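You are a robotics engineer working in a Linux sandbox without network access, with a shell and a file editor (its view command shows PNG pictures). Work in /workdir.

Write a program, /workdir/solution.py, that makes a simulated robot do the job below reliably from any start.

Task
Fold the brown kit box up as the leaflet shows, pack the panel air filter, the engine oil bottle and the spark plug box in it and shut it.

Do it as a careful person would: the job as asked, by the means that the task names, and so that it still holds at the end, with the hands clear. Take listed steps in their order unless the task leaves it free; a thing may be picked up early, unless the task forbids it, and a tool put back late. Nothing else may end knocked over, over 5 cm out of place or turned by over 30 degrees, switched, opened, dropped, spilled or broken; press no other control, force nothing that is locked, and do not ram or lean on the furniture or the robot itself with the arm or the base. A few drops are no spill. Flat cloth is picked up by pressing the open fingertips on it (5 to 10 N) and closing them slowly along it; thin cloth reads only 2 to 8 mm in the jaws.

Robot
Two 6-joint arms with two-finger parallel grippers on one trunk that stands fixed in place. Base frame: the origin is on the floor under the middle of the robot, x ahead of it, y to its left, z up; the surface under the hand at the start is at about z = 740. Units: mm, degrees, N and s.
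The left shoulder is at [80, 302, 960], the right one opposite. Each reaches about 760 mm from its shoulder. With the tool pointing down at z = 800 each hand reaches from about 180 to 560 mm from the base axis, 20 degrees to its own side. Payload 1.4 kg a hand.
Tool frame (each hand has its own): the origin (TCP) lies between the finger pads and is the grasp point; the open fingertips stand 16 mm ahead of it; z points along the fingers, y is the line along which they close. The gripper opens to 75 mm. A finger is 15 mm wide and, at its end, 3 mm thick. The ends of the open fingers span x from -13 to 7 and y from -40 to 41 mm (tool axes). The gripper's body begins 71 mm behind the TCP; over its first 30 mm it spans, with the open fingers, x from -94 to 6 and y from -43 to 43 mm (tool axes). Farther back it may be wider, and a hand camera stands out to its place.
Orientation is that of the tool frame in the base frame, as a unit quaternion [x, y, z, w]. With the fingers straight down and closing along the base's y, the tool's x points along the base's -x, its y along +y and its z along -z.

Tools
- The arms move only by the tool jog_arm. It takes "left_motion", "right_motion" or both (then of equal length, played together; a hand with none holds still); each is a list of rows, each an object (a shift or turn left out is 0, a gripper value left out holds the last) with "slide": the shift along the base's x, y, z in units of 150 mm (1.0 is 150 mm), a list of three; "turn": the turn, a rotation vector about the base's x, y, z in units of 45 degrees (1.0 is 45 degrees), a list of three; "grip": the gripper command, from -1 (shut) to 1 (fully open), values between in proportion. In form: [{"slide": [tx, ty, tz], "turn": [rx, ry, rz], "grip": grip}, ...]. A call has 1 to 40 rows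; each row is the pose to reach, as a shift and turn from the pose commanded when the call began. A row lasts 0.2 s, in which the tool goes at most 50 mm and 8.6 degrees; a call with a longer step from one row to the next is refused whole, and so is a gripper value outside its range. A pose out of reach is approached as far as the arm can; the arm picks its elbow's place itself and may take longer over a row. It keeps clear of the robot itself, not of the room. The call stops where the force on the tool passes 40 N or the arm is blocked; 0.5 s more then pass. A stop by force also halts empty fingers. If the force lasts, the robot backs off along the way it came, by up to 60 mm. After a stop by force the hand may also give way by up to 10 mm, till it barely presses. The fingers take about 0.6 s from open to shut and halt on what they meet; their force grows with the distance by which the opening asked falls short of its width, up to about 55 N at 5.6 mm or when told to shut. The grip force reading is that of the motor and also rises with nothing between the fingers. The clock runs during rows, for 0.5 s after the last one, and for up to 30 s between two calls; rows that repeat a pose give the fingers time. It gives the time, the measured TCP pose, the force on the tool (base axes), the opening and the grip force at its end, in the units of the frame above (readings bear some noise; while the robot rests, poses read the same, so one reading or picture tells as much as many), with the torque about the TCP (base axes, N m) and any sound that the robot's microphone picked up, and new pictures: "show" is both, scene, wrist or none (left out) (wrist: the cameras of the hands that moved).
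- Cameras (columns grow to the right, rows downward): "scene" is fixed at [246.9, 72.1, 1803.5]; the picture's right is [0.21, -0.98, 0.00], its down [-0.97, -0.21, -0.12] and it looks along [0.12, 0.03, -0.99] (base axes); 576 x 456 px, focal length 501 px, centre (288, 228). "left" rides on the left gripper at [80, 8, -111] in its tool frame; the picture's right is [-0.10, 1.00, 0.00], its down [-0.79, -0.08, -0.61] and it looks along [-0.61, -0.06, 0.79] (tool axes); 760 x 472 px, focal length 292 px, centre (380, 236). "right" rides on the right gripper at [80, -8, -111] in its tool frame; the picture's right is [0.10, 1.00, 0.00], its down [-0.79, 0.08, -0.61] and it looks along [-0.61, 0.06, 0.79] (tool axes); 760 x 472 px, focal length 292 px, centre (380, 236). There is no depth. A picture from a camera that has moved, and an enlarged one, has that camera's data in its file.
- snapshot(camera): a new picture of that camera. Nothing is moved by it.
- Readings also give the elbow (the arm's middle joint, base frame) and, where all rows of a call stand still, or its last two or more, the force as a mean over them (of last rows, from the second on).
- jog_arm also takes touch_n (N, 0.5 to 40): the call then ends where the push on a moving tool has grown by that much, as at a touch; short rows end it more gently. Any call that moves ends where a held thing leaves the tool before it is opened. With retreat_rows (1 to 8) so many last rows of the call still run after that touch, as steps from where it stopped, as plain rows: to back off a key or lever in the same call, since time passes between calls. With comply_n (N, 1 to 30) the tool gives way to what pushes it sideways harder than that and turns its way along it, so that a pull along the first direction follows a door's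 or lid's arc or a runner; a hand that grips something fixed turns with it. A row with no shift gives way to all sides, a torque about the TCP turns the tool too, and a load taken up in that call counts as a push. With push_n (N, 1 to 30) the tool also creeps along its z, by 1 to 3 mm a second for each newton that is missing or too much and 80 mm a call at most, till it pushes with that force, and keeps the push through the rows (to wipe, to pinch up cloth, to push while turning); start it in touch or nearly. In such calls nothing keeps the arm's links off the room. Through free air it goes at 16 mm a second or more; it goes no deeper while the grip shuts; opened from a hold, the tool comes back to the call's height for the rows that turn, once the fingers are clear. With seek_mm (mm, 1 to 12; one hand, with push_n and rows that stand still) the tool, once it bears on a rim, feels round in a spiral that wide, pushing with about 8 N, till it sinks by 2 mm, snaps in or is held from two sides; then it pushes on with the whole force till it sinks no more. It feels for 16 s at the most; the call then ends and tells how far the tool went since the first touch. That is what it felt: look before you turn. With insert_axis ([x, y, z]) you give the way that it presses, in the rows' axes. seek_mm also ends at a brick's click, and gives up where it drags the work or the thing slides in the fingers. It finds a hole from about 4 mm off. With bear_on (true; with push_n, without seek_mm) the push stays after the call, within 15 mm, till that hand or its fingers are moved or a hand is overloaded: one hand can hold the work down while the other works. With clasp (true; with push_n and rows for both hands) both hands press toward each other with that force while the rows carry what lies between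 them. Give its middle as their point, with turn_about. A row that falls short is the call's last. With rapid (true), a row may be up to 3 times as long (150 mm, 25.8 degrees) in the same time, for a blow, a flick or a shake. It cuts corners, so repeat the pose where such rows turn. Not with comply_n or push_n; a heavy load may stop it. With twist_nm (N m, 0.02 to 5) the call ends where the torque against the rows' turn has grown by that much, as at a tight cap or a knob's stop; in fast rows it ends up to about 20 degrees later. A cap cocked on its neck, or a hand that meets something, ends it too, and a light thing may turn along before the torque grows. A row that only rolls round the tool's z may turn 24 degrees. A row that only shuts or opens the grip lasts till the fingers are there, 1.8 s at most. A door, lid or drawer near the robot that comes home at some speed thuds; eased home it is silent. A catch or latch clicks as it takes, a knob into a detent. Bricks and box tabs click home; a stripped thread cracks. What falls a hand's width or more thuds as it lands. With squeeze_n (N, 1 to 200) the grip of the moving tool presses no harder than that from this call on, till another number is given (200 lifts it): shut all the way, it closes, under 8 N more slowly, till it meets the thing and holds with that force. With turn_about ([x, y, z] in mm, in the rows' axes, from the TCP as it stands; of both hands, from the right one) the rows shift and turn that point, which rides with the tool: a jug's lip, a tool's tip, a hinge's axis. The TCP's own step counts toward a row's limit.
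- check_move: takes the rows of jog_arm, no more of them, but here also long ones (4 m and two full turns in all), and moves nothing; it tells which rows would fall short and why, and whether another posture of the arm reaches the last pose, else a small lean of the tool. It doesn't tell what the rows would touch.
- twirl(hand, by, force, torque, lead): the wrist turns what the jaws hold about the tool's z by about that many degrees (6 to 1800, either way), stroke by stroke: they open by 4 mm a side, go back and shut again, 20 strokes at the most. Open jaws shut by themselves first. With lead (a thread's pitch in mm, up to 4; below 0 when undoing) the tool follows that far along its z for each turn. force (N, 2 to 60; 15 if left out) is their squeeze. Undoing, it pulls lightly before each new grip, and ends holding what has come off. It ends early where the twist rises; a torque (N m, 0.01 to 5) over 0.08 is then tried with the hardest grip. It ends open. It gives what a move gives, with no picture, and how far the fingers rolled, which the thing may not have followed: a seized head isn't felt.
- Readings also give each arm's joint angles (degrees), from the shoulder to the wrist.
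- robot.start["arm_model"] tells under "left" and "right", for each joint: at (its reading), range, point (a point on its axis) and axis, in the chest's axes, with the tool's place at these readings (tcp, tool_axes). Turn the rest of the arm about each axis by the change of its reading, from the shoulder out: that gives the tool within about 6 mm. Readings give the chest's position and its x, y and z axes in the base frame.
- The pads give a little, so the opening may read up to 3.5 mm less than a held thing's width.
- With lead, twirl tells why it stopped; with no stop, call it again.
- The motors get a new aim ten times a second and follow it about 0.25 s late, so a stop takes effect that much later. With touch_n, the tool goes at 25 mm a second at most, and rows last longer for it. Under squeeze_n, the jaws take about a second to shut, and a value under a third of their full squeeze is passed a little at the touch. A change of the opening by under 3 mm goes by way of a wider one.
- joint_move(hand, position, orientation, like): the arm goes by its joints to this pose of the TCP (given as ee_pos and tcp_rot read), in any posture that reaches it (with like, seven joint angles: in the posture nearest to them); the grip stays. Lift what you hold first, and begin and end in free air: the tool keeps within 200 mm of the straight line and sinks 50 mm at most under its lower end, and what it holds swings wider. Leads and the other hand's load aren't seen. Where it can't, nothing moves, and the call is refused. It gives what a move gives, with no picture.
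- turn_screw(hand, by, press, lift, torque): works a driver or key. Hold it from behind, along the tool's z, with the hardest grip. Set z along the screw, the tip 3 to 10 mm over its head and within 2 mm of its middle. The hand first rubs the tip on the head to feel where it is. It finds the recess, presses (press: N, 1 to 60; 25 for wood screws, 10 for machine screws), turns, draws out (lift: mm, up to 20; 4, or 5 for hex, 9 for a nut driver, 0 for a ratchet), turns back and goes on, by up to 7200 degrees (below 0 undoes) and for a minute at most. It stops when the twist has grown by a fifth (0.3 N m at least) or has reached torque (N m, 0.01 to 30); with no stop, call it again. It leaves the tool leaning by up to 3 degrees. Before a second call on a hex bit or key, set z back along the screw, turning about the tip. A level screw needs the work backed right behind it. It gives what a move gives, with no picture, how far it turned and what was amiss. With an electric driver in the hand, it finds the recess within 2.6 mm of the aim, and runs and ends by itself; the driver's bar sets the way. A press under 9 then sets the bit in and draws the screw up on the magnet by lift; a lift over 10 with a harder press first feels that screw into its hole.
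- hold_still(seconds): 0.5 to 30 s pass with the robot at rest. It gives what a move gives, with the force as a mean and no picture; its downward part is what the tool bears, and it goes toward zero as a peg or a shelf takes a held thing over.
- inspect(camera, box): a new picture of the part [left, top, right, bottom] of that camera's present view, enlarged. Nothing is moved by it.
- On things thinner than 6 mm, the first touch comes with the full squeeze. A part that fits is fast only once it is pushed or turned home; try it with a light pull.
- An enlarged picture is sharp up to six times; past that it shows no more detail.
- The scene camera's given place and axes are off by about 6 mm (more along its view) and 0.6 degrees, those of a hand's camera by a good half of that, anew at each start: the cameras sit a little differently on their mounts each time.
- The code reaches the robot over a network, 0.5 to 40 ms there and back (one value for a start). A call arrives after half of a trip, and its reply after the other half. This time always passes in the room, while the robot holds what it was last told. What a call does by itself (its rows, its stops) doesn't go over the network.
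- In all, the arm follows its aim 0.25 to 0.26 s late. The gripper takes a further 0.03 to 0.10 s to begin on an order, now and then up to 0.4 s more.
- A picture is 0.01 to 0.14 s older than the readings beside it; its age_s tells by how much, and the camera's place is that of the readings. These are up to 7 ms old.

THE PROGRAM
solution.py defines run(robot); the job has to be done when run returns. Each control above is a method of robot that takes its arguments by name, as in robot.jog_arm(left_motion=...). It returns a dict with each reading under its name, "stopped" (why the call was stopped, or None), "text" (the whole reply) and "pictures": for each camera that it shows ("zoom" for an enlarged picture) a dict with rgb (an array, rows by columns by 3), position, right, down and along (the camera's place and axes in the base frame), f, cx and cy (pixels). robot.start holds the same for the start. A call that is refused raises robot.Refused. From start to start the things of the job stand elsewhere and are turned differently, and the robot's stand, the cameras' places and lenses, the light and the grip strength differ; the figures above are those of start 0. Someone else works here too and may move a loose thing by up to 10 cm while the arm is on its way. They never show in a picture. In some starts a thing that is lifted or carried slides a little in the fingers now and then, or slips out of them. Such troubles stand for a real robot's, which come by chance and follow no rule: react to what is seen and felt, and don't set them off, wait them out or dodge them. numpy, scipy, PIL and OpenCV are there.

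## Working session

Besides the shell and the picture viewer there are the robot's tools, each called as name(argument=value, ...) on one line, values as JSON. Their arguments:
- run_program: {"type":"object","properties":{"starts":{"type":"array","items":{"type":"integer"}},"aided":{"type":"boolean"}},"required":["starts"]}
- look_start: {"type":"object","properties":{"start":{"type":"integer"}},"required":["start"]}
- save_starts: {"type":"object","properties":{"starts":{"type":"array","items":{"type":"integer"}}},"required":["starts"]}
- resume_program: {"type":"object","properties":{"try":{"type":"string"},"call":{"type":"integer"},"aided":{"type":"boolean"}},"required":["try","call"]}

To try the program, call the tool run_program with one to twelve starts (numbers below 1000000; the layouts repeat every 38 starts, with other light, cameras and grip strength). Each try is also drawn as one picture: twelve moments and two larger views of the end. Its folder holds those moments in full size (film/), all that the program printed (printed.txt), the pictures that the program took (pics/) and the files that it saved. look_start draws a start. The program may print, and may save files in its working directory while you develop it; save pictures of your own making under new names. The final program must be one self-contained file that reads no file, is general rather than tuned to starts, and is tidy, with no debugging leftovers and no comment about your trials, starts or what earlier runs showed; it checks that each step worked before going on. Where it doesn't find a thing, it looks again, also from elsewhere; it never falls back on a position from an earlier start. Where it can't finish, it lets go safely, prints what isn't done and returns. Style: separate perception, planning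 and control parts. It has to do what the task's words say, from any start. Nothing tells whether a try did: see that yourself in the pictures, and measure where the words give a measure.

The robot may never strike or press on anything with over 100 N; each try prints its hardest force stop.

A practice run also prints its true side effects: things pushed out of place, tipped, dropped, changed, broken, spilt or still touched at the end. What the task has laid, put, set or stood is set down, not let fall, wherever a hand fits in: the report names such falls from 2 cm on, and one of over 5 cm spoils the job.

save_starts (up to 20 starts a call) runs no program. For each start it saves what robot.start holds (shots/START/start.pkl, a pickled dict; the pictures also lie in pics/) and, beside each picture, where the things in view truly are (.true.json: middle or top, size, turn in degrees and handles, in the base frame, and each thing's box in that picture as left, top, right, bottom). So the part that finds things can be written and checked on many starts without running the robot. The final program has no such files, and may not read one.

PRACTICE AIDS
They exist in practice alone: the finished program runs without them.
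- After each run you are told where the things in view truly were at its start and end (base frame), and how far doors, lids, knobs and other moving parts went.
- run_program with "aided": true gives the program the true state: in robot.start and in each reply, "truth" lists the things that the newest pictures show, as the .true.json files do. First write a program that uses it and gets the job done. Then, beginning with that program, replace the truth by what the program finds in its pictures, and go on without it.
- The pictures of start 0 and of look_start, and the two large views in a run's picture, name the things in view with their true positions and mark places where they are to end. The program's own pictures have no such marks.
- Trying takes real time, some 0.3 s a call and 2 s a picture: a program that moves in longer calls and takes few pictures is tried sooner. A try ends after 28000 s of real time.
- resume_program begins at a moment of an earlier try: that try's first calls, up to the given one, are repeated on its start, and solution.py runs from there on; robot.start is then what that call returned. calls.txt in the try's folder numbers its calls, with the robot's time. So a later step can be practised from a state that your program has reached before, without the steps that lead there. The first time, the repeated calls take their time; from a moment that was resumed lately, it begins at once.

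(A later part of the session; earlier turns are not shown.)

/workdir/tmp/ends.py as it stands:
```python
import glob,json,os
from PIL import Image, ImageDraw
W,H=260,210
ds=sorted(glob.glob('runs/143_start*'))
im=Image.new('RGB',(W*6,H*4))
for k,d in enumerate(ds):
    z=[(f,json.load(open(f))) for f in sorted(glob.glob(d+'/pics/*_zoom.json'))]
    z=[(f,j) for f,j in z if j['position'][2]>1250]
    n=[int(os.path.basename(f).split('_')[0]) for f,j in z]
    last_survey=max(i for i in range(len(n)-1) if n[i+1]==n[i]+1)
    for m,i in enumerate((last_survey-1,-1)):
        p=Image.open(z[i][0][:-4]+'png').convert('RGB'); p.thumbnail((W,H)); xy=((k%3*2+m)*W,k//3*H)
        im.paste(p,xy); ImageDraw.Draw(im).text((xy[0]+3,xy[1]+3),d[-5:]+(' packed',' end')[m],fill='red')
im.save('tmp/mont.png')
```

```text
truly, parts that move: brown kit box left front ear turns from 90 (shut) to 0 (open) degrees: -0 at the start, -17.6 to 172 on the way, 89.5 at the end; brown kit box left outer wall turns from 90 (shut) to 0 (open) degrees: -0 at the start, -0.1 to 90.8 on the way, 89.5 at the end; brown kit box right front ear turns from 90 (shut) to 0 (open) degrees: -0 at the start, -17.6 to 172 on the way, 89.5 at the end; brown kit box left wall top turns from 90 (shut) to 0 (open) degrees: 0 at the start, 0 to 98.4 on the way, 93.7 at the end; brown kit box right outer wall turns from 90 (shut) to 0 (open) degrees: -0 at the start, -0 to 90.7 on the way, 89.5 at the end; brown kit box left inner wall turns from 90 (shut) to 0 (open) degrees: 0 at the start, 0 to 110.7 on the way, 85.6 at the end; brown kit box front wall turns from 90 (shut) to 0 (open) degrees: 0 at the start, 0 to 142.6 on the way, 85 at the end; brown kit box right wall top turns from 90 (shut) to 0 (open) degrees: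 0 at the start, 0 to 93.6 on the way, 93.2 at the end
Trying to pack the engine oil bottle: the engine oil bottle has moved
The box is folded, packed and shut.

start 61445: the program ran to its end; ended at 687 s after 493 calls; force stops 1, the hardest at 40 N; side effects: none; picture: runs/144_start61445/film.png
truly, at the start (base frame, mm): brown kit box middle [426.0, -120.0, 741.0], turned -72.0 degrees; panel air filter middle [604.0, 187.0, 750.0], turned 66.0 degrees; brown kit box inside top [429.0, -119.0, 743.0], turned -72.0 degrees; engine oil bottle middle [424.0, -390.0, 752.0], turned 33.0 degrees; spark plug box middle [412.0, 183.0, 752.0], turned -122.0 degrees; brown kit box left inner wall middle [367.0, 57.0, 741.0], turned to 0.0 degrees (shut 90.0, open 0.0); brown kit box front wall middle [342.0, -148.0, 741.0], turned to 0.0 degrees (shut 90.0, open 0.0); brown kit box right front ear middle [380.0, -257.0, 741.0], turned to -0.0 degrees (shut 90.0, open 0.0); brown kit box left wall top middle [377.0, 27.0, 741.0], turned to 0.0 degrees (shut 90.0, open 0.0); brown kit box left outer wall middle [387.0, -4.0, 741.0], turned to -0.0 degrees (shut 90.0, open 0.0); brown kit box left front ear middle [307.0, -37.0, 741.0], turned to -0.0 degrees (shut 90.0, open 0.0); brown kit box right outer wall middle [464.0, -236.0, 741.0], turned to -0.0 degrees (shut 90.0, open 0.0); brown kit box right wall top middle [475.0, -267.0, 741.0], turned to 0.0 degrees (shut 90.0, open 0.0); brown kit box left back ear middle [471.0, 17.0, 741.0], turned to 0.0 degrees (shut 90.0, open 0.0); brown kit box right inner wall middle [485.0, -297.0, 741.0], turned to 0.0 degrees (shut 90.0, open 0.0); brown kit box back wall middle [509.0, -92.0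, 741.0], turned to -0.0 degrees (shut 90.0, open 0.0)
truly, at the end (base frame, mm): brown kit box middle [424.0, -5.0, 741.0], turned -91.0 degrees; engine oil bottle middle [424.0, -54.0, 755.0], turned 1.0 degrees; spark plug box middle [426.0, -6.0, 755.0], turned 178.0 degrees; brown kit box right wall top middle [422.0, -95.0, 799.0], turned to 93.2 degrees (shut 90.0, open 0.0); brown kit box right front ear middle [387.0, -94.0, 771.0], turned to 89.5 degrees (shut 90.0, open 0.0); brown kit box left wall top middle [425.0, 85.0, 799.0], turned to 93.7 degrees (shut 90.0, open 0.0); brown kit box left front ear middle [390.0, 86.0, 771.0], turned to 89.5 degrees (shut 90.0, open 0.0); brown kit box right outer wall middle [422.0, -98.0, 771.0], turned to 89.5 degrees (shut 90.0, open 0.0); brown kit box left outer wall middle [425.0, 89.0, 771.0], turned to 89.5 degrees (shut 90.0, open 0.0); brown kit box right inner wall middle [422.0, -91.0, 771.0], turned to 86.1 degrees (shut 90.0, open 0.0); brown kit box left inner wall middle [425.0, 82.0, 771.0], turned to 85.6 degrees (shut 90.0, open 0.0); brown kit box right lid wing middle [426.0, -87.0, 776.0], turned to 88.9 degrees (shut 90.0, open 0.0); brown kit box left lid wing middle [428.0, 77.0, 776.0], turned to 88.9 degrees (shut 90.0, open 0.0)
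truly, parts that move: brown kit box left inner wall turns from 90 (shut) to 0 (open) degrees: 0 at the start, 0 to 111.7 on the way, 85.6 at the end; brown kit box front wall turns from 90 (shut) to 0 (open) degrees: 0 at the start, 0 to 140.1 on the way, 84.9 at the end; brown kit box right front ear turns from 90 (shut) to 0 (open) degrees: -0 at the start, -11 to 172 on the way, 89.5 at the end; brown kit box left wall top turns from 90 (shut) to 0 (open) degrees: 0 at the start, -0.2 to 94.9 on the way, 93.7 at the end; brown kit box left outer wall turns from 90 (shut) to 0 (open) degrees: -0 at the start, -0 to 90.7 on the way, 89.5 at the end; brown kit box left front ear turns from 90 (shut) to 0 (open) degrees: -0 at the start, -11 to 172 on the way, 89.5 at the end; brown kit box right outer wall turns from 90 (shut) to 0 (open) degrees: -0 at the start, -0 to 90.7 on the way, 89.5 at the end; brown kit box right wall top turns from 90 (shut) to 0 (open) degrees: 0 at the start, 0 to 94.7 on the way, 93.2 at the end
The box is folded, packed and shut.
```

```bash
cd /workdir; sed -i 's/143_start/144_start/' tmp/ends.py; python3 tmp/ends.py; cmp solution.py runs/144_start61445/solution.py && cmp solution.py runs/143_start60080/solution.py && echo "same file"; sed -n 1,25p solution.py; grep -n "open(\|imread\|imwrite\|pickle\|print(" solution.py; cat runs/14[34]_start*/printed.txt | cut -c1-120 | sort | uniq -c; grep -h -i "thud" runs/14[34]_start*/calls.txt | head
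```

```text
same file
"""Folds the kit box from its flat blank, packs the three service parts and shuts the lid.

The parts below are: models (geometry, arm, box), perception, planning, control (arms, skills) and the job.
Units are mm, degrees, N and s. A pose is a 4 x 4 matrix, in the base frame unless something else is said.
"""
import collections
import contextlib
import itertools
import re
from typing import NamedTuple

import cv2
import numpy as np
from scipy.optimize import least_squares
from scipy.spatial.transform import Rotation

# ======================================================================================================
# Models: geometry
# ======================================================================================================

EX, EY, EZ = np.eye(3)
TABLE = 740.0


def sin(degrees):
584:def footprint(points, margin=0.0):
610:    covered = np.any([footprint(points, 25) for points in things], axis=0)
611:    return cv2.medianBlur(np.uint8(footprint(GRID[bare]) & (bare | covered)), 7) > 0
992:    areas = [footprint([(u, v) for u in (x[0] - 140, max(x) + 70) for v in (-470, 400)]),
993:             footprint([(u, 0) for u in x], 240)]
994:    areas += [footprint(apply(station, at_height(OUTLINE)), 30) for station in slide_stations(blank, bench.crosswise)]
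999:    return [footprint(seen.corners(), margin) for known, seen in world.parts.items() if known != part]
1009:    gaps = [distance_from(cells)[footprint(seen.corners())].min() for cells in other_parts(world, part)]
2047:        if (footprint(world.parts[part].corners()) & busy_cells(world.box, world.bench)).any():
2108:        print(f"Trying to {name}: {mishap}")
2143:        print("The box is folded, packed and shut.")
2145:        print(f"Stopped: {trouble}. Not done: {left_undone(world)}.")
     24 The box is folded, packed and shut.
      1 Trying to move the engine oil bottle aside: stopped in row 2 (right hand): the held thing left the tool; the commanded p
      1 Trying to move the panel air filter aside: the panel air filter has moved
      1 Trying to pack the engine oil bottle: stopped in row 7 (right hand): the held thing left the tool; the commanded pose is
      1 Trying to pack the engine oil bottle: the engine oil bottle has moved
      2 Trying to pack the panel air filter: the left hand missed the panel air filter
      1 Trying to pack the spark plug box: stopped in row 12 (left hand): the held thing left the tool; the commanded pose is no
      1 Trying to pack the spark plug box: the left hand missed the spark plug box
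      1 Trying to slide the blank between the hands: stopped in row 3 (left hand): the force on the tool passed its limit at 43 
```

View /workdir/tmp/mont.png

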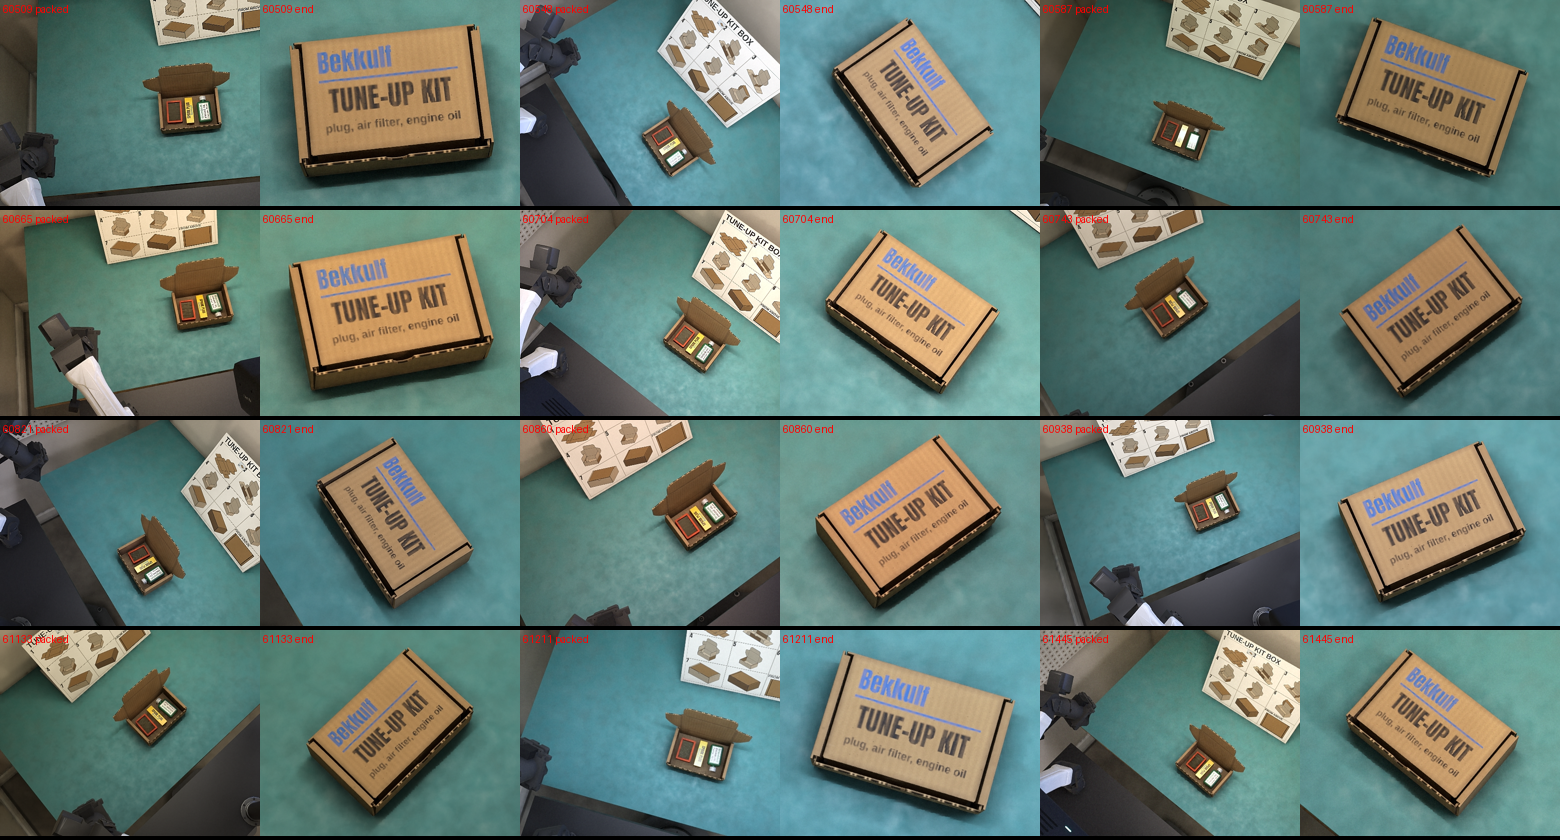

